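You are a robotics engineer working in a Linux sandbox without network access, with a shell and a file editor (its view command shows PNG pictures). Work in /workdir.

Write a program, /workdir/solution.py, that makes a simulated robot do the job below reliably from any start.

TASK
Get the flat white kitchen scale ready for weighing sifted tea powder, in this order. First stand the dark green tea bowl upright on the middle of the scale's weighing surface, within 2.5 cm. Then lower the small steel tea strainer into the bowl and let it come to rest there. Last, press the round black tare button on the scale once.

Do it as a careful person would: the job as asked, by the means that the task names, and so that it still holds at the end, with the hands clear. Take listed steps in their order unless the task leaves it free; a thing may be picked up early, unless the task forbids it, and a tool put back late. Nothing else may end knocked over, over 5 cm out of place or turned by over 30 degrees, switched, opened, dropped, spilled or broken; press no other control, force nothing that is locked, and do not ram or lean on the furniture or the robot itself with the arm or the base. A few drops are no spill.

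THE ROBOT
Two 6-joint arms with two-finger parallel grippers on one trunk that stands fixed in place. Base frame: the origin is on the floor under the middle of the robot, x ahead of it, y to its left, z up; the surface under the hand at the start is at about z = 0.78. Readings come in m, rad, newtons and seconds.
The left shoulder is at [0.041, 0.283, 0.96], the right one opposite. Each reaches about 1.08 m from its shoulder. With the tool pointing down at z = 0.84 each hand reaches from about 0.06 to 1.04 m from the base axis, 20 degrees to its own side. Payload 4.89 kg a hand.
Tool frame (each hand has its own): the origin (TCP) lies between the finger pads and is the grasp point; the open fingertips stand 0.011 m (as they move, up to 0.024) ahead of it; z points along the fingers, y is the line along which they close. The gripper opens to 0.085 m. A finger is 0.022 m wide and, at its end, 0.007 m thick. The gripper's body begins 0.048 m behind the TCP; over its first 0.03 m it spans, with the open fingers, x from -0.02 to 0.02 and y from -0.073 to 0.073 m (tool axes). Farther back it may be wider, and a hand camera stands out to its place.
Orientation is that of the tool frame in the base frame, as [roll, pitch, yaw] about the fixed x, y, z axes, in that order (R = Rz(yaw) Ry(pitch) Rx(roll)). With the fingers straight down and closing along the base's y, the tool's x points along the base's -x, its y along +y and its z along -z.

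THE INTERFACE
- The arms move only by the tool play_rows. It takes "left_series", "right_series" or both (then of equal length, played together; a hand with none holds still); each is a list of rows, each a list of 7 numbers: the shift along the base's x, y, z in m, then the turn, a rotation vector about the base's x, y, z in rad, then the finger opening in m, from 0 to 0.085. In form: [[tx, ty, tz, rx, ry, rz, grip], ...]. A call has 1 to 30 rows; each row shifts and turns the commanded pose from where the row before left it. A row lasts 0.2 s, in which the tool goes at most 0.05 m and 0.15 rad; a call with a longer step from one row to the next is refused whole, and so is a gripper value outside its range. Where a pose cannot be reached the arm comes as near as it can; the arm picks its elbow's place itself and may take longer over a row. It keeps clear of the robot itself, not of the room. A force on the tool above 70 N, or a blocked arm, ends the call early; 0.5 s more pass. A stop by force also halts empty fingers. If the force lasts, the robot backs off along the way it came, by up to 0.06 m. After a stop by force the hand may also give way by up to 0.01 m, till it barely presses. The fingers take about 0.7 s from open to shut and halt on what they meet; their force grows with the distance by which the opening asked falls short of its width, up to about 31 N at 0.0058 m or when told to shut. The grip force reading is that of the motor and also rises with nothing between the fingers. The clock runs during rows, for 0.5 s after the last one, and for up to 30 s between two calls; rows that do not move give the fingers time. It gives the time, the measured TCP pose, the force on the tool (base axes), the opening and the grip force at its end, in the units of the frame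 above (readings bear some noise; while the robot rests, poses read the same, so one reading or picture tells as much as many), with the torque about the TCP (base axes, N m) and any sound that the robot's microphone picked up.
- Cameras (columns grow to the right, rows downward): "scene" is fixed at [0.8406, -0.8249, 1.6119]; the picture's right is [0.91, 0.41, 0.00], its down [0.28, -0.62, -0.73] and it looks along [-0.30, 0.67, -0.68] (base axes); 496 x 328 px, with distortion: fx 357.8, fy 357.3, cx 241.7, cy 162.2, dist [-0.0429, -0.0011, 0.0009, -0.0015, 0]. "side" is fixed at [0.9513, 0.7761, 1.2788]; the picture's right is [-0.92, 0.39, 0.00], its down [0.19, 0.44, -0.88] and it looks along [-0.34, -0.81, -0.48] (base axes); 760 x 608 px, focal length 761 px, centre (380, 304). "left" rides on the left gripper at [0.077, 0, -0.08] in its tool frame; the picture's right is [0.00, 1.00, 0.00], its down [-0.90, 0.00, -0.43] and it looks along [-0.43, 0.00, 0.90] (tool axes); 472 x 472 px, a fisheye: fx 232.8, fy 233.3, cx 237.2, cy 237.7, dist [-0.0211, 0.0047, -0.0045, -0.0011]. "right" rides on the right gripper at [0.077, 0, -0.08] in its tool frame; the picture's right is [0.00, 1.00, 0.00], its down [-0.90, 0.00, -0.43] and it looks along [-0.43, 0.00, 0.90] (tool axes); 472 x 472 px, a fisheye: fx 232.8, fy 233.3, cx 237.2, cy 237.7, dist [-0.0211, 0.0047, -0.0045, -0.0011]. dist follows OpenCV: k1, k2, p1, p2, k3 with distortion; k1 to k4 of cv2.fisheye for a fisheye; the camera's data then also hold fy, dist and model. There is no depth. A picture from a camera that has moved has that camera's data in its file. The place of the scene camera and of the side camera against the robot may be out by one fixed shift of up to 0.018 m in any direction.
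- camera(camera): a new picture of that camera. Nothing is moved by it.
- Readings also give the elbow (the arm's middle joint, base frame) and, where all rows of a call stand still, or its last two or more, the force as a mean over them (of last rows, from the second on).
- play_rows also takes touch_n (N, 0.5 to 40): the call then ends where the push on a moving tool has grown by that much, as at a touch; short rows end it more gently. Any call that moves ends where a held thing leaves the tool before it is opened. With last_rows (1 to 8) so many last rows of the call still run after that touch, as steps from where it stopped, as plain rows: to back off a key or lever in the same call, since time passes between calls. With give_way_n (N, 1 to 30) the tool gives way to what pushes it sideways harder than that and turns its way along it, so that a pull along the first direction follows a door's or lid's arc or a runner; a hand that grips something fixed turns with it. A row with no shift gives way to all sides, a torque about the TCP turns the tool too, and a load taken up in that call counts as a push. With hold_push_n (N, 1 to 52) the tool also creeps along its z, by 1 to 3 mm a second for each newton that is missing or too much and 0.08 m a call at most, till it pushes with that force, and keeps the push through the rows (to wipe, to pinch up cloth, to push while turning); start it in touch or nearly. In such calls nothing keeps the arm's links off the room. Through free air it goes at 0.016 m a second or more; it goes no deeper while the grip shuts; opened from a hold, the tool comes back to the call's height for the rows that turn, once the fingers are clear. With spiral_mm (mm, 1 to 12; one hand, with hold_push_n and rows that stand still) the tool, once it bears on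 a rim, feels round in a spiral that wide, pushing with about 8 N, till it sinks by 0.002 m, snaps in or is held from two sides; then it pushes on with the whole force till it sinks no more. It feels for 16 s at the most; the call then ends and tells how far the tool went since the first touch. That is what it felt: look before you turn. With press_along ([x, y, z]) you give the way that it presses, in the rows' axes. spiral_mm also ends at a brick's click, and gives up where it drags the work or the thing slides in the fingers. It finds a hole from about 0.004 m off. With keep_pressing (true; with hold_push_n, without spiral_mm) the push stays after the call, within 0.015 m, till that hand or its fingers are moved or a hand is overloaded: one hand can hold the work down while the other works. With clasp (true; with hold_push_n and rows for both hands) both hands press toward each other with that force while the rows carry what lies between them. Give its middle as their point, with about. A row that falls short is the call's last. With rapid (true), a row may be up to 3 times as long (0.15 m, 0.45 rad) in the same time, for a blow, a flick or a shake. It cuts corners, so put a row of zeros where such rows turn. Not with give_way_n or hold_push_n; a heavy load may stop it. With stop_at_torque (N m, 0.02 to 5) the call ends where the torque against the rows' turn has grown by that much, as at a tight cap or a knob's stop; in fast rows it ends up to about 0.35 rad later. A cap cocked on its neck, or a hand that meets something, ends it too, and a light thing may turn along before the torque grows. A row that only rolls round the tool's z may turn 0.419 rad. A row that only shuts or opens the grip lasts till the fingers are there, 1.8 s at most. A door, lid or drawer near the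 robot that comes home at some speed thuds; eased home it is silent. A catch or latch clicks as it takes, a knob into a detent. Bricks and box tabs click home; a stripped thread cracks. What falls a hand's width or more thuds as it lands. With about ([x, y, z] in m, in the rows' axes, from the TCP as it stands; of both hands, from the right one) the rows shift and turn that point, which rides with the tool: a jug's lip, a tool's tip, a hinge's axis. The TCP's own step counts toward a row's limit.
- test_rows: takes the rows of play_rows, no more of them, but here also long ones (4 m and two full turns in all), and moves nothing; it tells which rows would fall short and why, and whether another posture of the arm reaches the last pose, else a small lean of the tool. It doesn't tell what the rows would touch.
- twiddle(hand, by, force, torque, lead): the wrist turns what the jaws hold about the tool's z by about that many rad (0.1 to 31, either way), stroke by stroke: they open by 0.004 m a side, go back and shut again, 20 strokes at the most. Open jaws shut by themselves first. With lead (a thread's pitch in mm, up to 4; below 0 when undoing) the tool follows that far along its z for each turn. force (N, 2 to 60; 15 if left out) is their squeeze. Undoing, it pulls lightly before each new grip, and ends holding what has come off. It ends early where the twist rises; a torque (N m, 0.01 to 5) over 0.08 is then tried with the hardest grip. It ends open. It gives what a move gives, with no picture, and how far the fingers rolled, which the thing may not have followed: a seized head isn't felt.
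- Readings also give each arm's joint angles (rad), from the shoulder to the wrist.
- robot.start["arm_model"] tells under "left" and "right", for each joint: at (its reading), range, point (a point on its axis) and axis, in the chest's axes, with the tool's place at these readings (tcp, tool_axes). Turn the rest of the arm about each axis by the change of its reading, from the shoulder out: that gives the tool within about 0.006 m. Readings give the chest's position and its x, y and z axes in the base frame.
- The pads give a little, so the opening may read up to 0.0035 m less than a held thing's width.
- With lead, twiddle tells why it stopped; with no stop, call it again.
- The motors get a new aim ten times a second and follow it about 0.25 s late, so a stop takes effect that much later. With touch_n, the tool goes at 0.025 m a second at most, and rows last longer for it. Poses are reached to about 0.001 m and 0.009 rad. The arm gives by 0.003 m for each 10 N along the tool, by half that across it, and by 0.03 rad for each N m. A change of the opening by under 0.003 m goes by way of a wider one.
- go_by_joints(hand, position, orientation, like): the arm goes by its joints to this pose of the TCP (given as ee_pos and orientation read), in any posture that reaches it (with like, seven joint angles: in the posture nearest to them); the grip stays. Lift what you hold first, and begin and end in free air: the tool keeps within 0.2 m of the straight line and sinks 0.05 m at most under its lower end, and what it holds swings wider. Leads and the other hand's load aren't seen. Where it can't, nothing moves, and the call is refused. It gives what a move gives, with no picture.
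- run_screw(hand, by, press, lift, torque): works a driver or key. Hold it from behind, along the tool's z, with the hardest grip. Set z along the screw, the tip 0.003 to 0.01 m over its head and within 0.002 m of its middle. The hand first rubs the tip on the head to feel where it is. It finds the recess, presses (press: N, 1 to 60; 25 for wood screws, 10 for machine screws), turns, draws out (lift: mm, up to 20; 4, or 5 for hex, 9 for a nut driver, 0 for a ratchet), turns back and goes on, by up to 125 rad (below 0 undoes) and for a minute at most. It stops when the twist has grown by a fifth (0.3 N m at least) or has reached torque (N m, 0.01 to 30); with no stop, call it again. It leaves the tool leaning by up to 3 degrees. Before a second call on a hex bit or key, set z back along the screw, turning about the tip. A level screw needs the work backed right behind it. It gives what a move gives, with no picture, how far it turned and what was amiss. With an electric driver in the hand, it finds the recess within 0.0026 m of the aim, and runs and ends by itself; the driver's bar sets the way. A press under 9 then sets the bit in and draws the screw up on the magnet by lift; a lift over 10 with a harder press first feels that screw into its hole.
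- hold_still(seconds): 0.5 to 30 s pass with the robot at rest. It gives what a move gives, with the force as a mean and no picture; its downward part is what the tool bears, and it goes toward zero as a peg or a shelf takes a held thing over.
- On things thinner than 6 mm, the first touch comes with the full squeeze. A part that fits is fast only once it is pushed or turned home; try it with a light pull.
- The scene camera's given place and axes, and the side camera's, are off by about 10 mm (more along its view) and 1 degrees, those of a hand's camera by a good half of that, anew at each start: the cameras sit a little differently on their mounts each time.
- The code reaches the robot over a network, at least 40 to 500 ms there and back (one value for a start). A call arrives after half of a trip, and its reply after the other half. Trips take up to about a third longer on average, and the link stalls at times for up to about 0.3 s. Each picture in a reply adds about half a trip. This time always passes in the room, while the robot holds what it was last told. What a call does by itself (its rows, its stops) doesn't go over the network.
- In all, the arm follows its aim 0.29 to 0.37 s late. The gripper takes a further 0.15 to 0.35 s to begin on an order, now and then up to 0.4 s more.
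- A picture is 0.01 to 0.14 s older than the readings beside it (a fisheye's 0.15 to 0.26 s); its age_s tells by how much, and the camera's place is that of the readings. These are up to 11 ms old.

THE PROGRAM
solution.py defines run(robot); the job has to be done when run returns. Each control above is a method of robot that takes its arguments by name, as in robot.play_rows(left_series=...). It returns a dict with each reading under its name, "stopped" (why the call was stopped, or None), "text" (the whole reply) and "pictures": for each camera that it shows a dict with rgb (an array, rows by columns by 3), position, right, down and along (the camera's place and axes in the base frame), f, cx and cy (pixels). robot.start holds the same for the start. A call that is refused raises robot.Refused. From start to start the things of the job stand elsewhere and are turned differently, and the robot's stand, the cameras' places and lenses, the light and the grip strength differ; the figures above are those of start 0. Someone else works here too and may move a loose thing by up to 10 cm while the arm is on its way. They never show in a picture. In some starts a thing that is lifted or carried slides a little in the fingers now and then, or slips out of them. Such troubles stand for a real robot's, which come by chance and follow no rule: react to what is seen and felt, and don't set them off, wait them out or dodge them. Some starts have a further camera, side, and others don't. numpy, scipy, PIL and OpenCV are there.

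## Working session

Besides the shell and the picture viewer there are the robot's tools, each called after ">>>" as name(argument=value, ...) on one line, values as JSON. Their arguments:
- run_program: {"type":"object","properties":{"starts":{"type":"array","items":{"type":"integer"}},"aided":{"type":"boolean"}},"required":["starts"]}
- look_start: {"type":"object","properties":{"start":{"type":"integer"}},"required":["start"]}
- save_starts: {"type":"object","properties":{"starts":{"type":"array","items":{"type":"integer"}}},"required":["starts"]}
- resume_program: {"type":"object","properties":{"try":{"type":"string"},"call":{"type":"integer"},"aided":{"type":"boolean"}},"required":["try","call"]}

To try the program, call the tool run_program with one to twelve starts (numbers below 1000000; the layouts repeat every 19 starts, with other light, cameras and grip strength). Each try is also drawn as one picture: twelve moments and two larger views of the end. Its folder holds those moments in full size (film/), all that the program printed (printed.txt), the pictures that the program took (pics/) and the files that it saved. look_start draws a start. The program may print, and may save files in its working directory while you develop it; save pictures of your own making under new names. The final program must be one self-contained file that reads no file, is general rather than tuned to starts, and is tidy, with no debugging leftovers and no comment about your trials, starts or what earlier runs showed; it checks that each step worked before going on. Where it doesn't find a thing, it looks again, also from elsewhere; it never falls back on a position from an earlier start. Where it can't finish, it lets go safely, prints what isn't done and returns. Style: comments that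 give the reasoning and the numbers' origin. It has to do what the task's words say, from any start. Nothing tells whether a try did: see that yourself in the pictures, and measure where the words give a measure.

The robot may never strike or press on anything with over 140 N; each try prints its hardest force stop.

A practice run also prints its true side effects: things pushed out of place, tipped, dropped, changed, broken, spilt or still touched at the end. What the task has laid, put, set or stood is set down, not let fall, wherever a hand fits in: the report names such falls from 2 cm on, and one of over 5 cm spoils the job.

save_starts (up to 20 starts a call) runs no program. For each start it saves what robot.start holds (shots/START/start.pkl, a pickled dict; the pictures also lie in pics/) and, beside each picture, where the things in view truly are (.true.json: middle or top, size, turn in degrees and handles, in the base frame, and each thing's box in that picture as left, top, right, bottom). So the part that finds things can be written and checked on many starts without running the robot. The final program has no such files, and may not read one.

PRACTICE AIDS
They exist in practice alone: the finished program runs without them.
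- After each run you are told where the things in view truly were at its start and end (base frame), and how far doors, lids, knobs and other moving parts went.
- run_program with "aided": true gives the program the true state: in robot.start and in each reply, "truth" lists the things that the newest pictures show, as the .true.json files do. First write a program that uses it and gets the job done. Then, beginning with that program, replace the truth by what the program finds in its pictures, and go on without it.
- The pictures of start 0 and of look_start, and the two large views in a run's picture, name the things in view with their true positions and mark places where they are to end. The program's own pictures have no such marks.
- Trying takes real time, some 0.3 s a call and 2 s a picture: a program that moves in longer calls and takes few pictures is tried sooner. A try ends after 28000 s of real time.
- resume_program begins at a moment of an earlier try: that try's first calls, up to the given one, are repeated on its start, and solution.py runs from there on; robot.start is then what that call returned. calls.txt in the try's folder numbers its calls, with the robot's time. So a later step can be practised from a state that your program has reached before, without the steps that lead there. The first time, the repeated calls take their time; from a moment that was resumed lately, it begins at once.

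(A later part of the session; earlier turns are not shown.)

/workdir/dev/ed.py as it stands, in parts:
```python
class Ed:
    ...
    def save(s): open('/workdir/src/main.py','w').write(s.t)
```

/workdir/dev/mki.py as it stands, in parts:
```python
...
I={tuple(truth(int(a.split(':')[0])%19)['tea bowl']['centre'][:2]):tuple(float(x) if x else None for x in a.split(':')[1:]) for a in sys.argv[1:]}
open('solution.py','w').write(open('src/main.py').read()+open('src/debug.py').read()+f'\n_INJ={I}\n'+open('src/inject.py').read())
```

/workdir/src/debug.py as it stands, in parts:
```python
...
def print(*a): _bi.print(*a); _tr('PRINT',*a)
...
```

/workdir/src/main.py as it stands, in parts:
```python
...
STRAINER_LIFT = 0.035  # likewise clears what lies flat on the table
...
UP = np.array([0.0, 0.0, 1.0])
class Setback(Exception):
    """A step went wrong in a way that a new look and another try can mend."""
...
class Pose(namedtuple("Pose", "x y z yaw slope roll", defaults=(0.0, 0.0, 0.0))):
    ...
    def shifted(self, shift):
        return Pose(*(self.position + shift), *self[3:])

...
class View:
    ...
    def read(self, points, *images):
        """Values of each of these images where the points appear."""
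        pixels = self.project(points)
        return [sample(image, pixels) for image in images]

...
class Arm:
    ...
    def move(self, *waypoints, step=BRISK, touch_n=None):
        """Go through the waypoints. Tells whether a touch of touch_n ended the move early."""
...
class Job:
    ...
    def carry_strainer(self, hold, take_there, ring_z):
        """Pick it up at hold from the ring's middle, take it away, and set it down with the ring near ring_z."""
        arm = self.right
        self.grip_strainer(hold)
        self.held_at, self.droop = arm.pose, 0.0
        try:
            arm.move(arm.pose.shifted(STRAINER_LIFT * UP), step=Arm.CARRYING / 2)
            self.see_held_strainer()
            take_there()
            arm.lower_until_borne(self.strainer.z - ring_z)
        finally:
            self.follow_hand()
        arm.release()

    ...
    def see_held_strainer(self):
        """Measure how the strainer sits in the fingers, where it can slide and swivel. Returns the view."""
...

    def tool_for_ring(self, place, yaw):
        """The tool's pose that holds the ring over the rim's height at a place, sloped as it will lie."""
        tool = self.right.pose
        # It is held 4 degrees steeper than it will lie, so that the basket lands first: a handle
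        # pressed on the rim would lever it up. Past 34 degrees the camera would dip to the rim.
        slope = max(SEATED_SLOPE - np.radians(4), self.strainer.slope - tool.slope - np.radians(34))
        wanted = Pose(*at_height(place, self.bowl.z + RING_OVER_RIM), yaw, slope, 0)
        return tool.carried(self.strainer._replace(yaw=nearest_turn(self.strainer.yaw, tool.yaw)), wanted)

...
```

View /workdir/dev/slips.png

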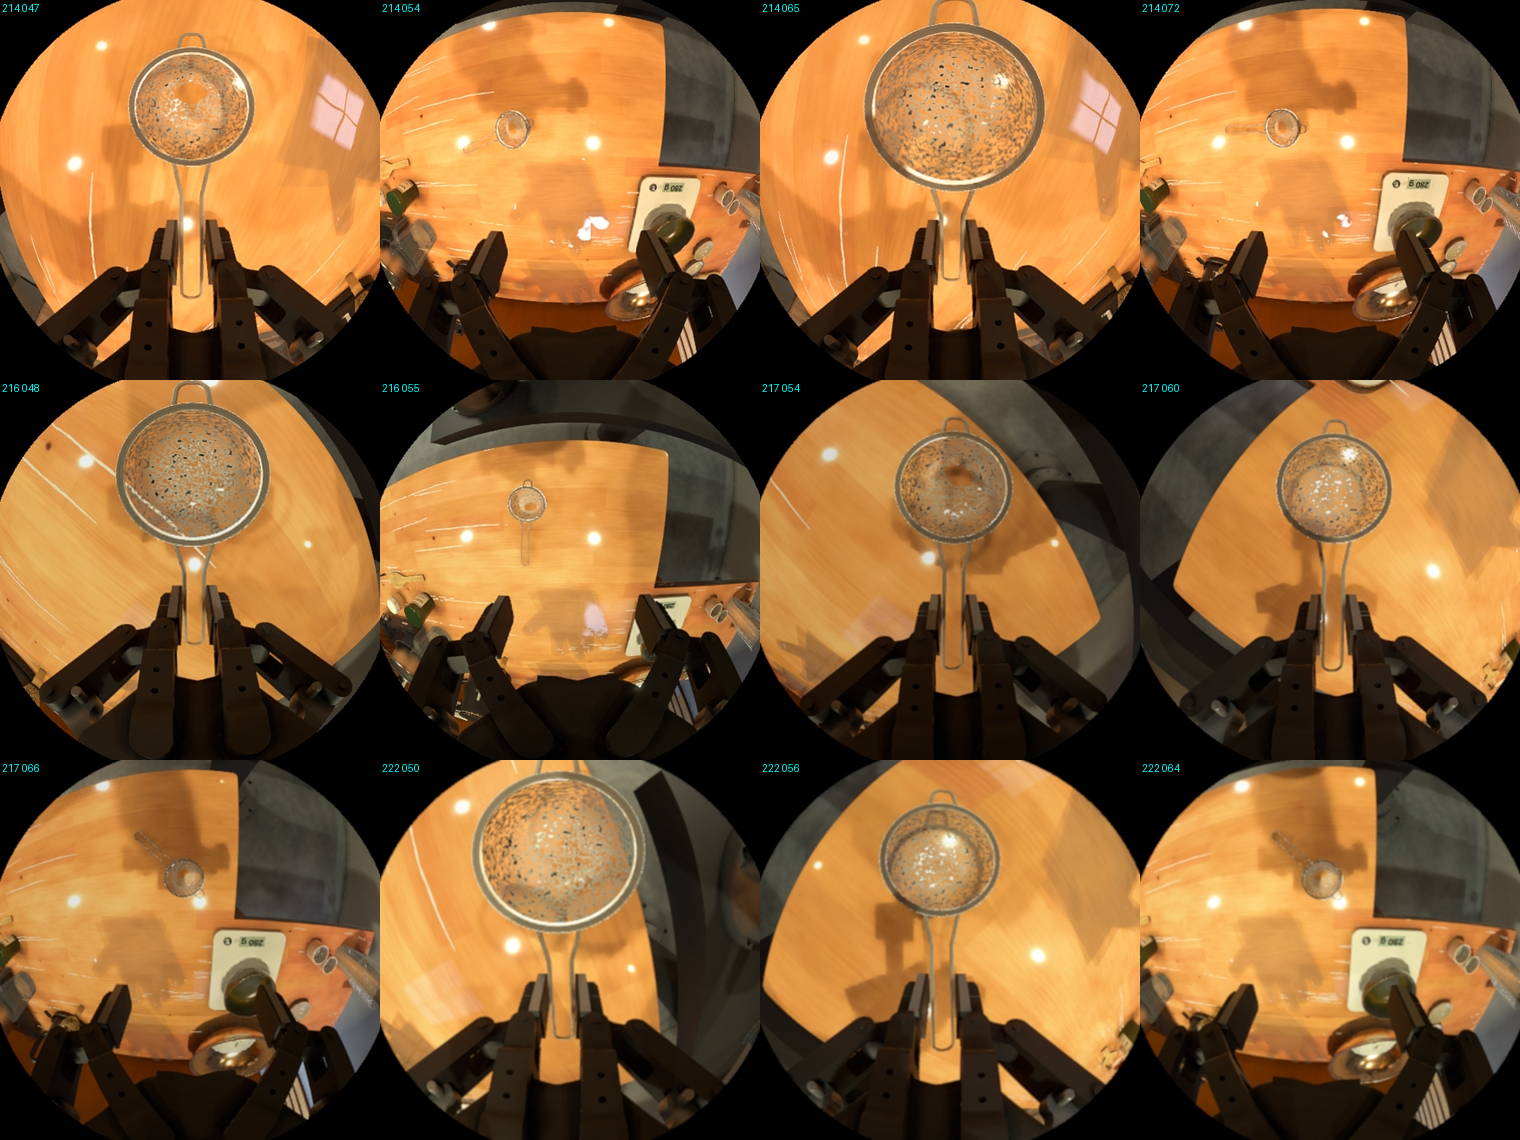

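```bash
cd /workdir && python3 - <<'EOF'
p='src/main.py'
s=open(p).read()
def rep(a,b):
    global s
    assert s.count(a)==1,(s.count(a),a)
    s=s.replace(a,b)
rep('''            arm.move(arm.pose.shifted(STRAINER_LIFT * UP), step=Arm.CARRYING / 2)
            self.see_held_strainer()
''','''            arm.move(arm.pose.shifted(STRAINER_LIFT * UP), step=Arm.CARRYING / 2)
            self.require_firm_hold()
''')
rep('''        self.see_held_strainer()
        if self.droop > np.radians(20):  # twice the fit's error; here it can still be laid down safely
            raise Setback("it has slid in the fingers")
''','''        self.require_firm_hold()
''')
rep('''    def tool_for_ring(self, place, yaw):
''','''    def require_firm_hold(self):
        """Checked where a strainer that has slid can still be laid down safely, to be gripped anew."""
        self.see_held_strainer()
        if self.droop > np.radians(20):  # twice the fit's error
            raise Setback("it has slid down")

    def tool_for_ring(self, place, yaw):
''')
open(p,'w').write(s)
EOF
diff src/main_018.py src/main.py; sed -n 1,60p dev/t_held2.py; cat runs/019_start214/pics/047_right.json
```

```text
1048c1048
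<             self.see_held_strainer()
---
>             self.require_firm_hold()
1106a1107,1112
>     def require_firm_hold(self):
>         """Checked where a strainer that has slid can still be laid down safely, to be gripped anew."""
>         self.see_held_strainer()
>         if self.droop > np.radians(20):  # twice the fit's error
>             raise Setback("it has slid down")
> 
1142,1144c1148
<         self.see_held_strainer()
<         if self.droop > np.radians(20):  # twice the fit's error; here it can still be laid down safely
<             raise Setback("it has slid in the fingers")
---
>         self.require_firm_hold()
from data import *
from multiprocessing import Pool
cv2.setNumThreads(1)
def P(line):
    a=re.search(r'\[([^\]]*\|[^\]]*)\]',line).group(1).replace('|',' ').split(); a=list(map(float,a)); return Pose(*a[:3],*np.radians(a[3:]))
E=[]
for d in sorted(sum((glob.glob(a) for a in sys.argv[1:]),[])):
    if not os.path.exists(d+'/log.pkl'): continue
    L=pickle.load(open(d+'/log.pkl','rb')); lines=open(d+'/trace.txt').read().split('\n'); S=[];g=None
    for i,l in enumerate(lines):
        if 'fit_strainer' in l: S.append(P(l))
        if ' r set_grip' in l and 'w=0.01' in l and len(S)>1: g=(S[-2],P(l))
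        if l.startswith('   look') and 'right' in l and 'fit_held' in lines[i+1]:
            k=int(l.split()[1]); e=L[k]
            if e['opening']>.015: E.append(dict(e,g=g,run=d,k=k))
TRACK=True
import time
def job(i,prev):
    e=E[i]; v=view_of(e); tool=pose_of(e); t=e['truth'].get('tea strainer'); a=e['g'][0].carried(e['g'][1],tool)
    if prev and TRACK: a=prev[0].carried(prev[1],tool)
    t0=time.time(); F=fit_held(partial(held_strainer_score,v),a,tool,STRAINER_PLAY); dt=time.time()-t0
    if t: T=Pose(*t['handles'][0],np.radians(t['yaw']),np.radians(min(14,14.5-t['tilt']+(3 if t['tilt']<5 else 0)))); T=Pose(*T.place([.087,0,0]),*T[3:])
    else: T=Pose(*dict(e['fits'])['fit_held'][1])
    return [F.score,1000*apart(F.pose,T),1000*(F.pose.z-T.z),np.degrees(F.pose.slope-T.slope),dt,*F.pose]
import itertools
def seq(I):
    prev=None; out=[]
    for i in I: out.append(job(i,prev)); prev=(Pose(*out[-1][5:]),pose_of(E[i]))
    return out
A=np.array(sum(Pool().map(seq,[list(g) for _,g in itertools.groupby(range(len(E)),lambda i:(E[i]['run'],E[i]['g']))]),[])); R=A[:,:5]; np.set_printoptions(suppress=True,precision=2,linewidth=150)
k=np.array([bool(e['truth']) for e in E]); print(k.sum(),len(k),'\nmean',R[k].mean(0),'\nstd',R[k].std(0),'\nmin',R[k].min(0),'\nmax',R[k].max(0))
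ims=[]
for e,r,a in zip(E,R,A):
    if r[1]>6 or abs(r[3])>7 or r[0]<.72:
        print(e['run'][5:],e['k'],r); v=view_of(e); im=e['pic']['rgb'][:,:,::-1].copy()
        for p in v.project(Pose(*a[5:]).place(circle(RING_RADIUS,24))): cv2.circle(im,tuple(int(round(x)) for x in p),2,(0,255,0),-1)
        ims.append(cv2.resize(im[:280,100:380],(200,200),interpolation=cv2.INTER_AREA))
cv2.imwrite('dev/v.png',mont(ims[:18],6))
{"position": [0.4645, -0.3425, 0.9266], "right": [0.9648, 0.2631, -0.0057], "down": [0.2399, -0.8708, 0.4291], "along": [0.1079, -0.4153, -0.9032], "f": 232.8, "cx": 237.2, "cy": 237.7, "fy": 233.3, "dist": [-0.0211, 0.0047, -0.0045, -0.0011], "model": "fisheye", "age_s": 0.194}
```

```bash
cd /workdir && cp src/main.py solution.py && cp src/main.py src/main_020.py && python3 -m py_compile solution.py && awk 'length>120' solution.py | wc -l
```

```text
0
```

>>> run_program(starts=[300,301,302,303,304,305,306,307,308,309,310,311])

```text
start 300: the program ran to its end; ended at 121 s after 69 calls; force stops 0; side effects: none; picture: runs/020_start300/film.png
truly, at the start (base frame, m): tea bowl middle [0.911, 0.324, 0.81], turned -96.0 degrees; kitchen scale pan top [0.748, -0.03, 0.798], turned -90.0 degrees; tea strainer middle [0.372, -0.418, 0.804], turned -145.0 degrees; kitchen scale tare button middle [0.644, -0.085, 0.799], slid to -0.0 (shut 0.0, open 0.002); plastic cup middle [0.682, 0.279, 0.926], turned -90.0 degrees; plastic cup middle [0.682, 0.279, 0.921], turned -90.0 degrees; plastic cup middle [0.682, 0.279, 0.916], turned -90.0 degrees; plastic cup middle [0.682, 0.279, 0.911], turned -90.0 degrees; plastic cup middle [0.682, 0.279, 0.906], turned -90.0 degrees; plastic cup middle [0.682, 0.279, 0.901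], turned -90.0 degrees; plastic cup middle [0.682, 0.279, 0.896], turned -90.0 degrees; plastic cup middle [0.682, 0.279, 0.891], turned -90.0 degrees; plastic cup middle [0.682, 0.279, 0.886], turned -90.0 degrees; plastic cup middle [0.682, 0.279, 0.881], turned -90.0 degrees; plastic cup middle [0.682, 0.279, 0.876], turned -90.0 degrees; plastic cup middle [0.682, 0.279, 0.872], turned -90.0 degrees
truly, at the end (base frame, m): tea bowl middle [0.752, -0.029, 0.828], turned -96.0 degrees; kitchen scale pan top [0.748, -0.03, 0.798], turned -90.0 degrees; tea strainer middle [0.749, -0.074, 0.856], turned 89.0 degrees; kitchen scale tare button middle [0.644, -0.085, 0.799], slid to -0.0 (shut 0.0, open 0.002); plastic cup middle [0.682, 0.279, 0.926], turned -90.0 degrees; plastic cup middle [0.682, 0.279, 0.921], turned -90.0 degrees; plastic cup middle [0.682, 0.279, 0.916], turned -90.0 degrees; plastic cup middle [0.682, 0.279, 0.911], turned -90.0 degrees; plastic cup middle [0.682, 0.279, 0.906], turned -90.0 degrees; plastic cup middle [0.682, 0.279, 0.901], turned -90.0 degrees; plastic cup middle [0.682, 0.279, 0.896], turned -90.0 degrees; plastic cup middle [0.682, 0.279, 0.891], turned -90.0 degrees; plastic cup middle [0.682, 0.279, 0.886], turned -90.0 degrees; plastic cup middle [0.682, 0.279, 0.881], turned -90.0 degrees; plastic cup middle [0.682, 0.279, 0.876], turned -90.0 degrees; plastic cup middle [0.682, 0.279, 0.872], turned -90.0 degrees
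truly, parts that move: kitchen scale tare button slides from 0 (shut) to 2 (open) mm: -0 at the start, -0 to -0 on the way, -0 at the end
Done: the bowl stands 4 mm from the middle of the scale, the strainer rests in it, and tare is pressed.

start 301: the program ran to its end; ended at 112 s after 67 calls; force stops 0; side effects: none; picture: runs/020_start301/film.png
truly, at the start (base frame, m): tea bowl middle [0.851, 0.302, 0.81], turned -67.0 degrees; kitchen scale pan top [0.698, -0.08, 0.798], turned -90.0 degrees; tea strainer middle [0.422, -0.362, 0.804], turned 44.0 degrees; kitchen scale tare button middle [0.594, -0.135, 0.799], slid to -0.0 (shut 0.0, open 0.002); plastic cup middle [0.632, 0.229, 0.926], turned -90.0 degrees; plastic cup middle [0.632, 0.229, 0.921], turned -90.0 degrees; plastic cup middle [0.632, 0.229, 0.916], turned -90.0 degrees; plastic cup middle [0.632, 0.229, 0.911], turned -90.0 degrees; plastic cup middle [0.632, 0.229, 0.906], turned -90.0 degrees; plastic cup middle [0.632, 0.229, 0.901], turned -90.0 degrees; plastic cup middle [0.632, 0.229, 0.896], turned -90.0 degrees; plastic cup middle [0.632, 0.229, 0.891], turned -90.0 degrees; plastic cup middle [0.632, 0.229, 0.886], turned -90.0 degrees; plastic cup middle [0.632, 0.229, 0.881], turned -90.0 degrees; plastic cup middle [0.632, 0.229, 0.876], turned -90.0 degrees; plastic cup middle [0.632, 0.229, 0.872], turned -90.0 degrees
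truly, at the end (base frame, m): tea bowl middle [0.701, -0.079, 0.828], turned -100.0 degrees; kitchen scale pan top [0.698, -0.08, 0.798], turned -90.0 degrees; tea strainer middle [0.701, -0.123, 0.856], turned 92.0 degrees; kitchen scale tare button middle [0.594, -0.135, 0.799], slid to -0.0 (shut 0.0, open 0.002); plastic cup middle [0.632, 0.229, 0.926], turned -90.0 degrees; plastic cup middle [0.632, 0.229, 0.921], turned -90.0 degrees; plastic cup middle [0.632, 0.229, 0.916], turned -90.0 degrees; plastic cup middle [0.632, 0.229, 0.911], turned -90.0 degrees; plastic cup middle [0.632, 0.229, 0.906], turned -90.0 degrees; plastic cup middle [0.632, 0.229, 0.901], turned -90.0 degrees; plastic cup middle [0.632, 0.229, 0.896], turned -90.0 degrees; plastic cup middle [0.632, 0.229, 0.891], turned -90.0 degrees; plastic cup middle [0.632, 0.229, 0.886], turned -90.0 degrees; plastic cup middle [0.632, 0.229, 0.881], turned -90.0 degrees; plastic cup middle [0.632, 0.229, 0.876], turned -90.0 degrees; plastic cup middle [0.632, 0.229, 0.872], turned -90.0 degrees
truly, parts that move: kitchen scale tare button slides from 0 (shut) to 2 (open) mm: -0 at the start, -0 to -0 on the way, -0 at the end
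Done: the bowl stands 1 mm from the middle of the scale, the strainer rests in it, and tare is pressed.

start 302: the program ran to its end; ended at 143 s after 66 calls; force stops 0; side effects: none; picture: runs/020_start302/film.png
truly, at the start (base frame, m): tea bowl middle [0.901, 0.372, 0.81], turned 178.0 degrees; kitchen scale pan top [0.698, -0.03, 0.798], turned -90.0 degrees; tea strainer middle [0.319, -0.361, 0.804], turned 169.0 degrees; kitchen scale tare button middle [0.594, -0.085, 0.799], slid to -0.0 (shut 0.0, open 0.002); plastic cup middle [0.632, 0.279, 0.926], turned -90.0 degrees; plastic cup middle [0.632, 0.279, 0.921], turned -90.0 degrees; plastic cup middle [0.632, 0.279, 0.916], turned -90.0 degrees; plastic cup middle [0.632, 0.279, 0.911], turned -90.0 degrees; plastic cup middle [0.632, 0.279, 0.906], turned -90.0 degrees; plastic cup middle [0.632, 0.279, 0.901], turned -90.0 degrees; plastic cup middle [0.632, 0.279, 0.896], turned -90.0 degrees; plastic cup middle [0.632, 0.279, 0.891], turned -90.0 degrees; plastic cup middle [0.632, 0.279, 0.886], turned -90.0 degrees; plastic cup middle [0.632, 0.279, 0.881], turned -90.0 degrees; plastic cup middle [0.632, 0.279, 0.876], turned -90.0 degrees; plastic cup middle [0.632, 0.279, 0.872], turned -90.0 degrees
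truly, at the end (base frame, m): tea bowl middle [0.702, -0.032, 0.828], turned 173.0 degrees; kitchen scale pan top [0.698, -0.03, 0.798], turned -90.0 degrees; tea strainer middle [0.701, -0.075, 0.855], turned 92.0 degrees; kitchen scale tare button middle [0.594, -0.085, 0.799], slid to -0.0 (shut 0.0, open 0.002); plastic cup middle [0.632, 0.279, 0.926], turned -90.0 degrees; plastic cup middle [0.632, 0.279, 0.921], turned -90.0 degrees; plastic cup middle [0.632, 0.279, 0.916], turned -90.0 degrees; plastic cup middle [0.632, 0.279, 0.911], turned -90.0 degrees; plastic cup middle [0.632, 0.279, 0.906], turned -90.0 degrees; plastic cup middle [0.632, 0.279, 0.901], turned -90.0 degrees; plastic cup middle [0.632, 0.279, 0.896], turned -90.0 degrees; plastic cup middle [0.632, 0.279, 0.891], turned -90.0 degrees; plastic cup middle [0.632, 0.279, 0.886], turned -90.0 degrees; plastic cup middle [0.632, 0.279, 0.881], turned -90.0 degrees; plastic cup middle [0.632, 0.279, 0.876], turned -90.0 degrees; plastic cup middle [0.632, 0.279, 0.872], turned -90.0 degrees
truly, parts that move: kitchen scale tare button slides from 0 (shut) to 2 (open) mm: -0 at the start, -0 to -0 on the way, -0 at the end
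Done: the bowl stands 4 mm from the middle of the scale, the strainer rests in it, and tare is pressed.

start 303: the program ran to its end; ended at 106 s after 66 calls; force stops 0; side effects: none; picture: runs/020_start303/film.png
truly, at the start (base frame, m): tea bowl middle [0.841, 0.378, 0.81], turned 41.0 degrees; kitchen scale pan top [0.698, 0.02, 0.798], turned -90.0 degrees; tea strainer middle [0.315, -0.309, 0.804], turned 29.0 degrees; kitchen scale tare button middle [0.594, -0.035, 0.799], slid to -0.0 (shut 0.0, open 0.002); plastic cup middle [0.632, 0.329, 0.926], turned -90.0 degrees; plastic cup middle [0.632, 0.329, 0.921], turned -90.0 degrees; plastic cup middle [0.632, 0.329, 0.916], turned -90.0 degrees; plastic cup middle [0.632, 0.329, 0.911], turned -90.0 degrees; plastic cup middle [0.632, 0.329, 0.906], turned -90.0 degrees; plastic cup middle [0.632, 0.329, 0.901], turned -90.0 degrees; plastic cup middle [0.632, 0.329, 0.896], turned -90.0 degrees; plastic cup middle [0.632, 0.329, 0.891], turned -90.0 degrees; plastic cup middle [0.632, 0.329, 0.886], turned -90.0 degrees; plastic cup middle [0.632, 0.329, 0.881], turned -90.0 degrees; plastic cup middle [0.632, 0.329, 0.876], turned -90.0 degrees; plastic cup middle [0.632, 0.329, 0.872], turned -90.0 degrees
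truly, at the end (base frame, m): tea bowl middle [0.697, 0.017, 0.828], turned 23.0 degrees; kitchen scale pan top [0.698, 0.02, 0.798], turned -90.0 degrees; tea strainer middle [0.697, -0.03, 0.856], turned 89.0 degrees; kitchen scale tare button middle [0.594, -0.035, 0.799], slid to -0.0 (shut 0.0, open 0.002); plastic cup middle [0.632, 0.329, 0.926], turned -90.0 degrees; plastic cup middle [0.632, 0.329, 0.921], turned -90.0 degrees; plastic cup middle [0.632, 0.329, 0.916], turned -90.0 degrees; plastic cup middle [0.632, 0.329, 0.911], turned -90.0 degrees; plastic cup middle [0.632, 0.329, 0.906], turned -90.0 degrees; plastic cup middle [0.632, 0.329, 0.901], turned -90.0 degrees; plastic cup middle [0.632, 0.329, 0.896], turned -90.0 degrees; plastic cup middle [0.632, 0.329, 0.891], turned -90.0 degrees; plastic cup middle [0.632, 0.329, 0.886], turned -90.0 degrees; plastic cup middle [0.632, 0.329, 0.881], turned -90.0 degrees; plastic cup middle [0.632, 0.329, 0.876], turned -90.0 degrees; plastic cup middle [0.632, 0.329, 0.872], turned -90.0 degrees
truly, parts that move: kitchen scale tare button slides from 0 (shut) to 2 (open) mm: -0 at the start, -0 to -0 on the way, -0 at the end
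Done: the bowl stands 4 mm from the middle of the scale, the strainer rests in it, and tare is pressed.

start 304: the program ran to its end; ended at 122 s after 77 calls; force stops 0; side effects: none; picture: runs/020_start304/film.png
truly, at the start (base frame, m): tea bowl middle [0.857, 0.331, 0.81], turned -13.0 degrees; kitchen scale pan top [0.698, -0.08, 0.798], turned -90.0 degrees; tea strainer middle [0.287, -0.505, 0.804], turned 75.0 degrees; kitchen scale tare button middle [0.594, -0.135, 0.799], slid to -0.0 (shut 0.0, open 0.002); plastic cup middle [0.632, 0.229, 0.926], turned -90.0 degrees; plastic cup middle [0.632, 0.229, 0.921], turned -90.0 degrees; plastic cup middle [0.632, 0.229, 0.916], turned -90.0 degrees; plastic cup middle [0.632, 0.229, 0.911], turned -90.0 degrees; plastic cup middle [0.632, 0.229, 0.906], turned -90.0 degrees; plastic cup middle [0.632, 0.229, 0.901], turned -90.0 degrees; plastic cup middle [0.632, 0.229, 0.896], turned -90.0 degrees; plastic cup middle [0.632, 0.229, 0.891], turned -90.0 degrees; plastic cup middle [0.632, 0.229, 0.886], turned -90.0 degrees; plastic cup middle [0.632, 0.229, 0.881], turned -90.0 degrees; plastic cup middle [0.632, 0.229, 0.876], turned -90.0 degrees; plastic cup middle [0.632, 0.229, 0.872], turned -90.0 degrees
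truly, at the end (base frame, m): tea bowl middle [0.698, -0.079, 0.828], turned -46.0 degrees; kitchen scale pan top [0.698, -0.08, 0.798], turned -90.0 degrees; tea strainer middle [0.7, -0.124, 0.855], turned 90.0 degrees; kitchen scale tare button middle [0.594, -0.135, 0.799], slid to -0.0 (shut 0.0, open 0.002); plastic cup middle [0.632, 0.229, 0.926], turned -90.0 degrees; plastic cup middle [0.632, 0.229, 0.921], turned -90.0 degrees; plastic cup middle [0.632, 0.229, 0.916], turned -90.0 degrees; plastic cup middle [0.632, 0.229, 0.911], turned -90.0 degrees; plastic cup middle [0.632, 0.229, 0.906], turned -90.0 degrees; plastic cup middle [0.632, 0.229, 0.901], turned -90.0 degrees; plastic cup middle [0.632, 0.229, 0.896], turned -90.0 degrees; plastic cup middle [0.632, 0.229, 0.891], turned -90.0 degrees; plastic cup middle [0.632, 0.229, 0.886], turned -90.0 degrees; plastic cup middle [0.632, 0.229, 0.881], turned -90.0 degrees; plastic cup middle [0.632, 0.229, 0.876], turned -90.0 degrees; plastic cup middle [0.632, 0.229, 0.872], turned -90.0 degrees
truly, parts that move: kitchen scale tare button slides from 0 (shut) to 2 (open) mm: -0 at the start, -0 to -0 on the way, -0 at the end
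Trying the bowl again: it is no longer where it was.
Done: the bowl stands 1 mm from the middle of the scale, the strainer rests in it, and tare is pressed.

start 305: the program ran to its end; ended at 136 s after 82 calls; force stops 0; side effects: tea strainer was let fall 5 cm into its place; picture: runs/020_start305/film.png
truly, at the start (base frame, m): tea bowl middle [0.9, 0.389, 0.81], turned 102.0 degrees; kitchen scale pan top [0.748, -0.03, 0.798], turned -90.0 degrees; tea strainer middle [0.49, -0.37, 0.804], turned -145.0 degrees; kitchen scale tare button middle [0.644, -0.085, 0.799], slid to -0.0 (shut 0.0, open 0.002); plastic cup middle [0.682, 0.279, 0.926], turned -90.0 degrees; plastic cup middle [0.682, 0.279, 0.921], turned -90.0 degrees; plastic cup middle [0.682, 0.279, 0.916], turned -90.0 degrees; plastic cup middle [0.682, 0.279, 0.911], turned -90.0 degrees; plastic cup middle [0.682, 0.279, 0.906], turned -90.0 degrees; plastic cup middle [0.682, 0.279, 0.901], turned -90.0 degrees; plastic cup middle [0.682, 0.279, 0.896], turned -90.0 degrees; plastic cup middle [0.682, 0.279, 0.891], turned -90.0 degrees; plastic cup middle [0.682, 0.279, 0.886], turned -90.0 degrees; plastic cup middle [0.682, 0.279, 0.881], turned -90.0 degrees; plastic cup middle [0.682, 0.279, 0.876], turned -90.0 degrees; plastic cup middle [0.682, 0.279, 0.872], turned -90.0 degrees
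truly, at the end (base frame, m): tea bowl middle [0.748, -0.031, 0.828], turned 86.0 degrees; kitchen scale pan top [0.748, -0.03, 0.798], turned -90.0 degrees; tea strainer middle [0.748, -0.076, 0.856], turned 91.0 degrees; kitchen scale tare button middle [0.644, -0.085, 0.799], slid to -0.0 (shut 0.0, open 0.002); plastic cup middle [0.682, 0.279, 0.926], turned -90.0 degrees; plastic cup middle [0.682, 0.279, 0.921], turned -90.0 degrees; plastic cup middle [0.682, 0.279, 0.916], turned -90.0 degrees; plastic cup middle [0.682, 0.279, 0.911], turned -90.0 degrees; plastic cup middle [0.682, 0.279, 0.906], turned -90.0 degrees; plastic cup middle [0.682, 0.279, 0.901], turned -90.0 degrees; plastic cup middle [0.682, 0.279, 0.896], turned -90.0 degrees; plastic cup middle [0.682, 0.279, 0.891], turned -90.0 degrees; plastic cup middle [0.682, 0.279, 0.886], turned -90.0 degrees; plastic cup middle [0.682, 0.279, 0.881], turned -90.0 degrees; plastic cup middle [0.682, 0.279, 0.876], turned -90.0 degrees; plastic cup middle [0.682, 0.279, 0.872], turned -90.0 degrees
truly, parts that move: kitchen scale tare button slides from 0 (shut) to 2 (open) mm: -0 at the start, -0 to -0 on the way, -0 at the end
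Trying the strainer again: it slipped out of the fingers.
Done: the bowl stands 1 mm from the middle of the scale, the strainer rests in it, and tare is pressed.

start 306: the program ran to its end; ended at 127 s after 69 calls; force stops 0; side effects: none; picture: runs/020_start306/film.png
truly, at the start (base frame, m): tea bowl middle [0.926, 0.455, 0.81], turned -178.0 degrees; kitchen scale pan top [0.748, 0.02, 0.798], turned -90.0 degrees; tea strainer middle [0.378, -0.185, 0.804], turned 102.0 degrees; kitchen scale tare button middle [0.644, -0.035, 0.799], slid to -0.0 (shut 0.0, open 0.002); plastic cup middle [0.682, 0.329, 0.926], turned -90.0 degrees; plastic cup middle [0.682, 0.329, 0.921], turned -90.0 degrees; plastic cup middle [0.682, 0.329, 0.916], turned -90.0 degrees; plastic cup middle [0.682, 0.329, 0.911], turned -90.0 degrees; plastic cup middle [0.682, 0.329, 0.906], turned -90.0 degrees; plastic cup middle [0.682, 0.329, 0.901], turned -90.0 degrees; plastic cup middle [0.682, 0.329, 0.896], turned -90.0 degrees; plastic cup middle [0.682, 0.329, 0.891], turned -90.0 degrees; plastic cup middle [0.682, 0.329, 0.886], turned -90.0 degrees; plastic cup middle [0.682, 0.329, 0.881], turned -90.0 degrees; plastic cup middle [0.682, 0.329, 0.876], turned -90.0 degrees; plastic cup middle [0.682, 0.329, 0.872], turned -90.0 degrees
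truly, at the end (base frame, m): tea bowl middle [0.75, 0.018, 0.828], turned -180.0 degrees; kitchen scale pan top [0.748, 0.02, 0.798], turned -90.0 degrees; tea strainer middle [0.751, -0.024, 0.855], turned 91.0 degrees; kitchen scale tare button middle [0.644, -0.035, 0.799], slid to -0.0 (shut 0.0, open 0.002); plastic cup middle [0.682, 0.329, 0.926], turned -90.0 degrees; plastic cup middle [0.682, 0.329, 0.921], turned -90.0 degrees; plastic cup middle [0.682, 0.329, 0.916], turned -90.0 degrees; plastic cup middle [0.682, 0.329, 0.911], turned -90.0 degrees; plastic cup middle [0.682, 0.329, 0.906], turned -90.0 degrees; plastic cup middle [0.682, 0.329, 0.901], turned -90.0 degrees; plastic cup middle [0.682, 0.329, 0.896], turned -90.0 degrees; plastic cup middle [0.682, 0.329, 0.891], turned -90.0 degrees; plastic cup middle [0.682, 0.329, 0.886], turned -90.0 degrees; plastic cup middle [0.682, 0.329, 0.881], turned -90.0 degrees; plastic cup middle [0.682, 0.329, 0.876], turned -90.0 degrees; plastic cup middle [0.682, 0.329, 0.872], turned -90.0 degrees
truly, parts that move: kitchen scale tare button slides from 0 (shut) to 2 (open) mm: -0 at the start, -0 to -0 on the way, -0 at the end
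Done: the bowl stands 2 mm from the middle of the scale, the strainer rests in it, and tare is pressed.

start 307: the program ran to its end; ended at 120 s after 65 calls; force stops 0; side effects: none; picture: runs/020_start307/film.png
truly, at the start (base frame, m): tea bowl middle [0.813, 0.313, 0.81], turned 122.0 degrees; kitchen scale pan top [0.698, -0.08, 0.798], turned -90.0 degrees; tea strainer middle [0.343, -0.317, 0.804], turned -112.0 degrees; kitchen scale tare button middle [0.594, -0.135, 0.799], slid to -0.0 (shut 0.0, open 0.002); plastic cup middle [0.632, 0.229, 0.926], turned -90.0 degrees; plastic cup middle [0.632, 0.229, 0.921], turned -90.0 degrees; plastic cup middle [0.632, 0.229, 0.916], turned -90.0 degrees; plastic cup middle [0.632, 0.229, 0.911], turned -90.0 degrees; plastic cup middle [0.632, 0.229, 0.906], turned -90.0 degrees; plastic cup middle [0.632, 0.229, 0.901], turned -90.0 degrees; plastic cup middle [0.632, 0.229, 0.896], turned -90.0 degrees; plastic cup middle [0.632, 0.229, 0.891], turned -90.0 degrees; plastic cup middle [0.632, 0.229, 0.886], turned -90.0 degrees; plastic cup middle [0.632, 0.229, 0.881], turned -90.0 degrees; plastic cup middle [0.632, 0.229, 0.876], turned -90.0 degrees; plastic cup middle [0.632, 0.229, 0.872], turned -90.0 degrees
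truly, at the end (base frame, m): tea bowl middle [0.7, -0.078, 0.828], turned 103.0 degrees; kitchen scale pan top [0.698, -0.08, 0.798], turned -90.0 degrees; tea strainer middle [0.704, -0.124, 0.856], turned 88.0 degrees; kitchen scale tare button middle [0.594, -0.135, 0.799], slid to -0.0 (shut 0.0, open 0.002); plastic cup middle [0.632, 0.229, 0.926], turned -90.0 degrees; plastic cup middle [0.632, 0.229, 0.921], turned -90.0 degrees; plastic cup middle [0.632, 0.229, 0.916], turned -90.0 degrees; plastic cup middle [0.632, 0.229, 0.911], turned -90.0 degrees; plastic cup middle [0.632, 0.229, 0.906], turned -90.0 degrees; plastic cup middle [0.632, 0.229, 0.901], turned -90.0 degrees; plastic cup middle [0.632, 0.229, 0.896], turned -90.0 degrees; plastic cup middle [0.632, 0.229, 0.891], turned -90.0 degrees; plastic cup middle [0.632, 0.229, 0.886], turned -90.0 degrees; plastic cup middle [0.632, 0.229, 0.881], turned -90.0 degrees; plastic cup middle [0.632, 0.229, 0.876], turned -90.0 degrees; plastic cup middle [0.632, 0.229, 0.872], turned -90.0 degrees
truly, parts that move: kitchen scale tare button slides from 0 (shut) to 2 (open) mm: -0 at the start, -0 to -0 on the way, -0 at the end
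Done: the bowl stands 6 mm from the middle of the scale, the strainer rests in it, and tare is pressed.

start 308: the program ran to its end; ended at 135 s after 73 calls; force stops 0; side effects: none; picture: runs/020_start308/film.png
truly, at the start (base frame, m): tea bowl middle [0.769, 0.346, 0.81], turned -166.0 degrees; kitchen scale pan top [0.698, -0.08, 0.798], turned -90.0 degrees; tea strainer middle [0.276, -0.368, 0.804], turned -61.0 degrees; kitchen scale tare button middle [0.594, -0.135, 0.799], slid to -0.0 (shut 0.0, open 0.002); plastic cup middle [0.632, 0.229, 0.926], turned -90.0 degrees; plastic cup middle [0.632, 0.229, 0.921], turned -90.0 degrees; plastic cup middle [0.632, 0.229, 0.916], turned -90.0 degrees; plastic cup middle [0.632, 0.229, 0.911], turned -90.0 degrees; plastic cup middle [0.632, 0.229, 0.906], turned -90.0 degrees; plastic cup middle [0.632, 0.229, 0.901], turned -90.0 degrees; plastic cup middle [0.632, 0.229, 0.896], turned -90.0 degrees; plastic cup middle [0.632, 0.229, 0.891], turned -90.0 degrees; plastic cup middle [0.632, 0.229, 0.886], turned -90.0 degrees; plastic cup middle [0.632, 0.229, 0.881], turned -90.0 degrees; plastic cup middle [0.632, 0.229, 0.876], turned -90.0 degrees; plastic cup middle [0.632, 0.229, 0.872], turned -90.0 degrees
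truly, at the end (base frame, m): tea bowl middle [0.7, -0.082, 0.828], turned 142.0 degrees; kitchen scale pan top [0.698, -0.08, 0.798], turned -90.0 degrees; tea strainer middle [0.703, -0.126, 0.857], turned 88.0 degrees; kitchen scale tare button middle [0.594, -0.135, 0.799], slid to -0.0 (shut 0.0, open 0.002); plastic cup middle [0.632, 0.229, 0.926], turned -90.0 degrees; plastic cup middle [0.632, 0.229, 0.921], turned -90.0 degrees; plastic cup middle [0.632, 0.229, 0.916], turned -90.0 degrees; plastic cup middle [0.632, 0.229, 0.911], turned -90.0 degrees; plastic cup middle [0.632, 0.229, 0.906], turned -90.0 degrees; plastic cup middle [0.632, 0.229, 0.901], turned -90.0 degrees; plastic cup middle [0.632, 0.229, 0.896], turned -90.0 degrees; plastic cup middle [0.632, 0.229, 0.891], turned -90.0 degrees; plastic cup middle [0.632, 0.229, 0.886], turned -90.0 degrees; plastic cup middle [0.632, 0.229, 0.881], turned -90.0 degrees; plastic cup middle [0.632, 0.229, 0.876], turned -90.0 degrees; plastic cup middle [0.632, 0.229, 0.872], turned -90.0 degrees
truly, parts that move: kitchen scale tare button slides from 0 (shut) to 2 (open) mm: -0 at the start, -0 to -0 on the way, -0 at the end
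Done: the bowl stands 3 mm from the middle of the scale, the strainer rests in it, and tare is pressed.

start 309: the program ran to its end; ended at 117 s after 67 calls; force stops 0; side effects: none; picture: runs/020_start309/film.png
truly, at the start (base frame, m): tea bowl middle [0.821, 0.384, 0.81], turned 57.0 degrees; kitchen scale pan top [0.698, -0.03, 0.798], turned -90.0 degrees; tea strainer middle [0.475, -0.387, 0.804], turned 106.0 degrees; kitchen scale tare button middle [0.594, -0.085, 0.799], slid to -0.0 (shut 0.0, open 0.002); plastic cup middle [0.632, 0.279, 0.926], turned -90.0 degrees; plastic cup middle [0.632, 0.279, 0.921], turned -90.0 degrees; plastic cup middle [0.632, 0.279, 0.916], turned -90.0 degrees; plastic cup middle [0.632, 0.279, 0.911], turned -90.0 degrees; plastic cup middle [0.632, 0.279, 0.906], turned -90.0 degrees; plastic cup middle [0.632, 0.279, 0.901], turned -90.0 degrees; plastic cup middle [0.632, 0.279, 0.896], turned -90.0 degrees; plastic cup middle [0.632, 0.279, 0.891], turned -90.0 degrees; plastic cup middle [0.632, 0.279, 0.886], turned -90.0 degrees; plastic cup middle [0.632, 0.279, 0.881], turned -90.0 degrees; plastic cup middle [0.632, 0.279, 0.876], turned -90.0 degrees; plastic cup middle [0.632, 0.279, 0.872], turned -90.0 degrees
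truly, at the end (base frame, m): tea bowl middle [0.698, -0.029, 0.828], turned 38.0 degrees; kitchen scale pan top [0.698, -0.03, 0.798], turned -90.0 degrees; tea strainer middle [0.7, -0.076, 0.856], turned 92.0 degrees; kitchen scale tare button middle [0.594, -0.085, 0.799], slid to -0.0 (shut 0.0, open 0.002); plastic cup middle [0.632, 0.279, 0.926], turned -90.0 degrees; plastic cup middle [0.632, 0.279, 0.921], turned -90.0 degrees; plastic cup middle [0.632, 0.279, 0.916], turned -90.0 degrees; plastic cup middle [0.632, 0.279, 0.911], turned -90.0 degrees; plastic cup middle [0.632, 0.279, 0.906], turned -90.0 degrees; plastic cup middle [0.632, 0.279, 0.901], turned -90.0 degrees; plastic cup middle [0.632, 0.279, 0.896], turned -90.0 degrees; plastic cup middle [0.632, 0.279, 0.891], turned -90.0 degrees; plastic cup middle [0.632, 0.279, 0.886], turned -90.0 degrees; plastic cup middle [0.632, 0.279, 0.881], turned -90.0 degrees; plastic cup middle [0.632, 0.279, 0.876], turned -90.0 degrees; plastic cup middle [0.632, 0.279, 0.872], turned -90.0 degrees
truly, parts that move: kitchen scale tare button slides from 0 (shut) to 2 (open) mm: -0 at the start, -0 to -0 on the way, -0 at the end
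Done: the bowl stands 2 mm from the middle of the scale, the strainer rests in it, and tare is pressed.

start 310: the program ran to its end; ended at 116 s after 67 calls; force stops 0; side effects: none; picture: runs/020_start310/film.png
truly, at the start (base frame, m): tea bowl middle [0.839, 0.378, 0.81], turned -47.0 degrees; kitchen scale pan top [0.698, -0.03, 0.798], turned -90.0 degrees; tea strainer middle [0.384, -0.201, 0.804], turned -167.0 degrees; kitchen scale tare button middle [0.594, -0.085, 0.799], slid to -0.0 (shut 0.0, open 0.002); plastic cup middle [0.632, 0.279, 0.926], turned -90.0 degrees; plastic cup middle [0.632, 0.279, 0.921], turned -90.0 degrees; plastic cup middle [0.632, 0.279, 0.916], turned -90.0 degrees; plastic cup middle [0.632, 0.279, 0.911], turned -90.0 degrees; plastic cup middle [0.632, 0.279, 0.906], turned -90.0 degrees; plastic cup middle [0.632, 0.279, 0.901], turned -90.0 degrees; plastic cup middle [0.632, 0.279, 0.896], turned -90.0 degrees; plastic cup middle [0.632, 0.279, 0.891], turned -90.0 degrees; plastic cup middle [0.632, 0.279, 0.886], turned -90.0 degrees; plastic cup middle [0.632, 0.279, 0.881], turned -90.0 degrees; plastic cup middle [0.632, 0.279, 0.876], turned -90.0 degrees; kitchen scale middle [0.68, -0.03, 0.789], turned -90.0 degrees
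truly, at the end (base frame, m): tea bowl middle [0.703, -0.031, 0.828], turned -59.0 degrees; kitchen scale pan top [0.698, -0.03, 0.798], turned -90.0 degrees; tea strainer middle [0.704, -0.075, 0.855], turned 91.0 degrees; kitchen scale tare button middle [0.594, -0.085, 0.799], slid to -0.0 (shut 0.0, open 0.002); plastic cup middle [0.632, 0.279, 0.926], turned -90.0 degrees; plastic cup middle [0.632, 0.279, 0.921], turned -90.0 degrees; plastic cup middle [0.632, 0.279, 0.916], turned -90.0 degrees; plastic cup middle [0.632, 0.279, 0.911], turned -90.0 degrees; plastic cup middle [0.632, 0.279, 0.906], turned -90.0 degrees; plastic cup middle [0.632, 0.279, 0.901], turned -90.0 degrees; plastic cup middle [0.632, 0.279, 0.896], turned -90.0 degrees; plastic cup middle [0.632, 0.279, 0.891], turned -90.0 degrees; plastic cup middle [0.632, 0.279, 0.886], turned -90.0 degrees; plastic cup middle [0.632, 0.279, 0.881], turned -90.0 degrees; plastic cup middle [0.632, 0.279, 0.876], turned -90.0 degrees; plastic cup middle [0.632, 0.279, 0.872], turned -90.0 degrees
truly, parts that move: kitchen scale tare button slides from 0 (shut) to 2 (open) mm: -0 at the start, -0 to -0 on the way, -0 at the end
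Done: the bowl stands 6 mm from the middle of the scale, the strainer rests in it, and tare is pressed.

start 311: the program ran to its end; ended at 161 s after 80 calls; force stops 0; side effects: none; picture: runs/020_start311/film.png
truly, at the start (base frame, m): tea bowl middle [0.872, 0.401, 0.81], turned -149.0 degrees; kitchen scale pan top [0.698, 0.02, 0.798], turned -90.0 degrees; tea strainer middle [0.384, -0.401, 0.804], turned -136.0 degrees; kitchen scale tare button middle [0.594, -0.035, 0.799], slid to -0.0 (shut 0.0, open 0.002); plastic cup middle [0.632, 0.329, 0.926], turned -90.0 degrees; plastic cup middle [0.632, 0.329, 0.921], turned -90.0 degrees; plastic cup middle [0.632, 0.329, 0.916], turned -90.0 degrees; plastic cup middle [0.632, 0.329, 0.911], turned -90.0 degrees; plastic cup middle [0.632, 0.329, 0.906], turned -90.0 degrees; plastic cup middle [0.632, 0.329, 0.901], turned -90.0 degrees; plastic cup middle [0.632, 0.329, 0.896], turned -90.0 degrees; plastic cup middle [0.632, 0.329, 0.891], turned -90.0 degrees; plastic cup middle [0.632, 0.329, 0.886], turned -90.0 degrees; plastic cup middle [0.632, 0.329, 0.881], turned -90.0 degrees; plastic cup middle [0.632, 0.329, 0.876], turned -90.0 degrees; plastic cup middle [0.632, 0.329, 0.872], turned -90.0 degrees
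truly, at the end (base frame, m): tea bowl middle [0.701, 0.019, 0.828], turned -163.0 degrees; kitchen scale pan top [0.698, 0.02, 0.798], turned -90.0 degrees; tea strainer middle [0.701, -0.021, 0.854], turned 89.0 degrees; kitchen scale tare button middle [0.594, -0.035, 0.799], slid to -0.0 (shut 0.0, open 0.002); plastic cup middle [0.632, 0.329, 0.926], turned -90.0 degrees; plastic cup middle [0.632, 0.329, 0.921], turned -90.0 degrees; plastic cup middle [0.632, 0.329, 0.916], turned -90.0 degrees; plastic cup middle [0.632, 0.329, 0.911], turned -90.0 degrees; plastic cup middle [0.632, 0.329, 0.906], turned -90.0 degrees; plastic cup middle [0.632, 0.329, 0.901], turned -90.0 degrees; plastic cup middle [0.632, 0.329, 0.896], turned -90.0 degrees; plastic cup middle [0.632, 0.329, 0.891], turned -90.0 degrees; plastic cup middle [0.632, 0.329, 0.886], turned -90.0 degrees; plastic cup middle [0.632, 0.329, 0.881], turned -90.0 degrees; plastic cup middle [0.632, 0.329, 0.876], turned -90.0 degrees; plastic cup middle [0.632, 0.329, 0.872], turned -90.0 degrees
truly, parts that move: kitchen scale tare button slides from 0 (shut) to 2 (open) mm: -0 at the start, -0 to -0 on the way, -0 at the end
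Trying the strainer again: it slipped out of the fingers.
Done: the bowl stands 3 mm from the middle of the scale, the strainer rests in it, and tare is pressed.
```

```bash
cd /workdir && cmp solution.py src/main.py && for s in 305 311; do echo "== $s"; sed -n 30,82p runs/020_start$s/calls.txt | awk '{printf "%s:%s:%s ", $1,$2,substr($4,1,4)}'; echo; python3 - <<EOF
import glob, json
for f in sorted(glob.glob('runs/020_start$s/pics/*_right.json')):
    d=json.load(open(f)); print(f[-14:-11], [round(v,3) for v in d['position']], end='; ')
print()
EOF
done
python3 - <<'EOF'
from PIL import Image, ImageDraw
import glob
fs=sorted(glob.glob('/workdir/runs/020_start305/pics/*_right.png'))[5:-3]
S=320
W=Image.new('RGB',(S*4,S*((len(fs)+3)//4)))
for i,f in enumerate(fs):
    im=Image.open(f).resize((S,S),Image.LANCZOS)
    ImageDraw.Draw(im).text((2,2),f[-13:-10],fill=(0,255,255))
    W.paste(im,(S*(i%4),S*(i//4)))
W.save('/workdir/dev/slips.png')
EOF
```

```text
== 305
30:45.9:came 31:46.4:test 32:49.3:play 33:49.4:came 34:51.6:play 35:51.6:came 36:55.6:play 37:57.5:play 38:59.2:play 39:59.3:came 40:60.3:test 41:66.1:play 42:66.2:came 43:66.6:came 44:70.4:play 45:70.4:came 46:73.7:play 47:73.8:came 48:75.8:hold 49:77.3:play 50:77.3:came 51:81.0:test 52:82.1:play 53:82.2:came 54:87.7:play 55:87.7:came 56:92.0:play 57:93.8:play 58:95.5:play 59:95.6:came 60:97.6:play 61:98.9:play 62:99.0:came 63:100.8:hold 64:107.5:play 65:108.6:play 66:109.7:hold 67:110.8:play 68:111.8:hold 69:113.5:play 70:115.2:play 71:116.3:play 72:116.3:came 73:122.5:play 74:122.6:came 75:124.9:play 76:126.6:play 77:127.7:play 78:133.0:play 79:134.3:play 80:134.3:came 81:136.3:play 82:136.3:came 
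000 [0.456, -0.177, 1.193]; 002 [0.361, -0.335, 1.148]; 036 [0.416, -0.397, 1.15]; 040 [0.457, -0.399, 0.971]; 042 [0.455, -0.397, 0.936]; 047 [0.456, -0.395, 0.927]; 052 [0.528, -0.168, 0.95]; 054 [0.699, -0.12, 1.008]; 057 [0.746, -0.014, 1.005]; 060 [0.752, -0.035, 1.025]; 064 [0.738, -0.039, 1.043]; 067 [0.739, -0.043, 1.012]; 072 [0.739, -0.045, 1.0]; 076 [0.749, -0.029, 1.055]; 088 [0.754, -0.034, 1.024]; 091 [0.572, -0.09, 0.982]; 098 [0.567, -0.087, 0.981]; 100 [0.568, -0.087, 1.149]; 
== 311
30:56.2:came 31:57.3:test 32:60.7:play 33:61.1:came 34:63.7:play 35:64.1:came 36:68.6:play 37:70.7:play 38:72.7:play 39:73.7:play 40:75.4:play 41:77.0:play 42:80.3:play 43:80.7:came 44:81.5:test 45:85.0:play 46:85.3:came 47:88.0:play 48:88.3:came 49:92.8:play 50:95.0:play 51:97.1:play 52:97.5:came 53:98.8:test 54:105.0:play 55:105.4:came 56:106.5:came 57:111.1:play 58:111.5:came 59:115.2:play 60:115.6:came 61:118.1:hold 62:123.7:play 63:125.1:hold 64:126.6:play 65:128.0:hold 66:129.4:play 67:130.8:hold 68:133.1:play 69:135.1:play 70:137.3:play 71:137.8:came 72:144.8:play 73:145.2:came 74:148.4:play 75:150.5:play 76:155.9:play 77:157.5:play 78:158.0:came 79:160.4:play 80:160.8:came 
000 [0.476, -0.082, 1.136]; 002 [0.36, -0.329, 1.148]; 037 [0.316, -0.432, 1.149]; 041 [0.353, -0.432, 0.972]; 043 [0.35, -0.431, 0.933]; 054 [0.313, -0.43, 1.15]; 057 [0.365, -0.427, 0.97]; 060 [0.362, -0.426, 0.935]; 065 [0.363, -0.426, 0.928]; 071 [0.477, -0.115, 0.926]; 074 [0.671, -0.056, 0.976]; 076 [0.699, 0.059, 0.983]; 090 [0.699, 0.019, 1.026]; 093 [0.517, -0.038, 0.981]; 099 [0.516, -0.036, 0.983]; 101 [0.515, -0.037, 1.151]; 
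```

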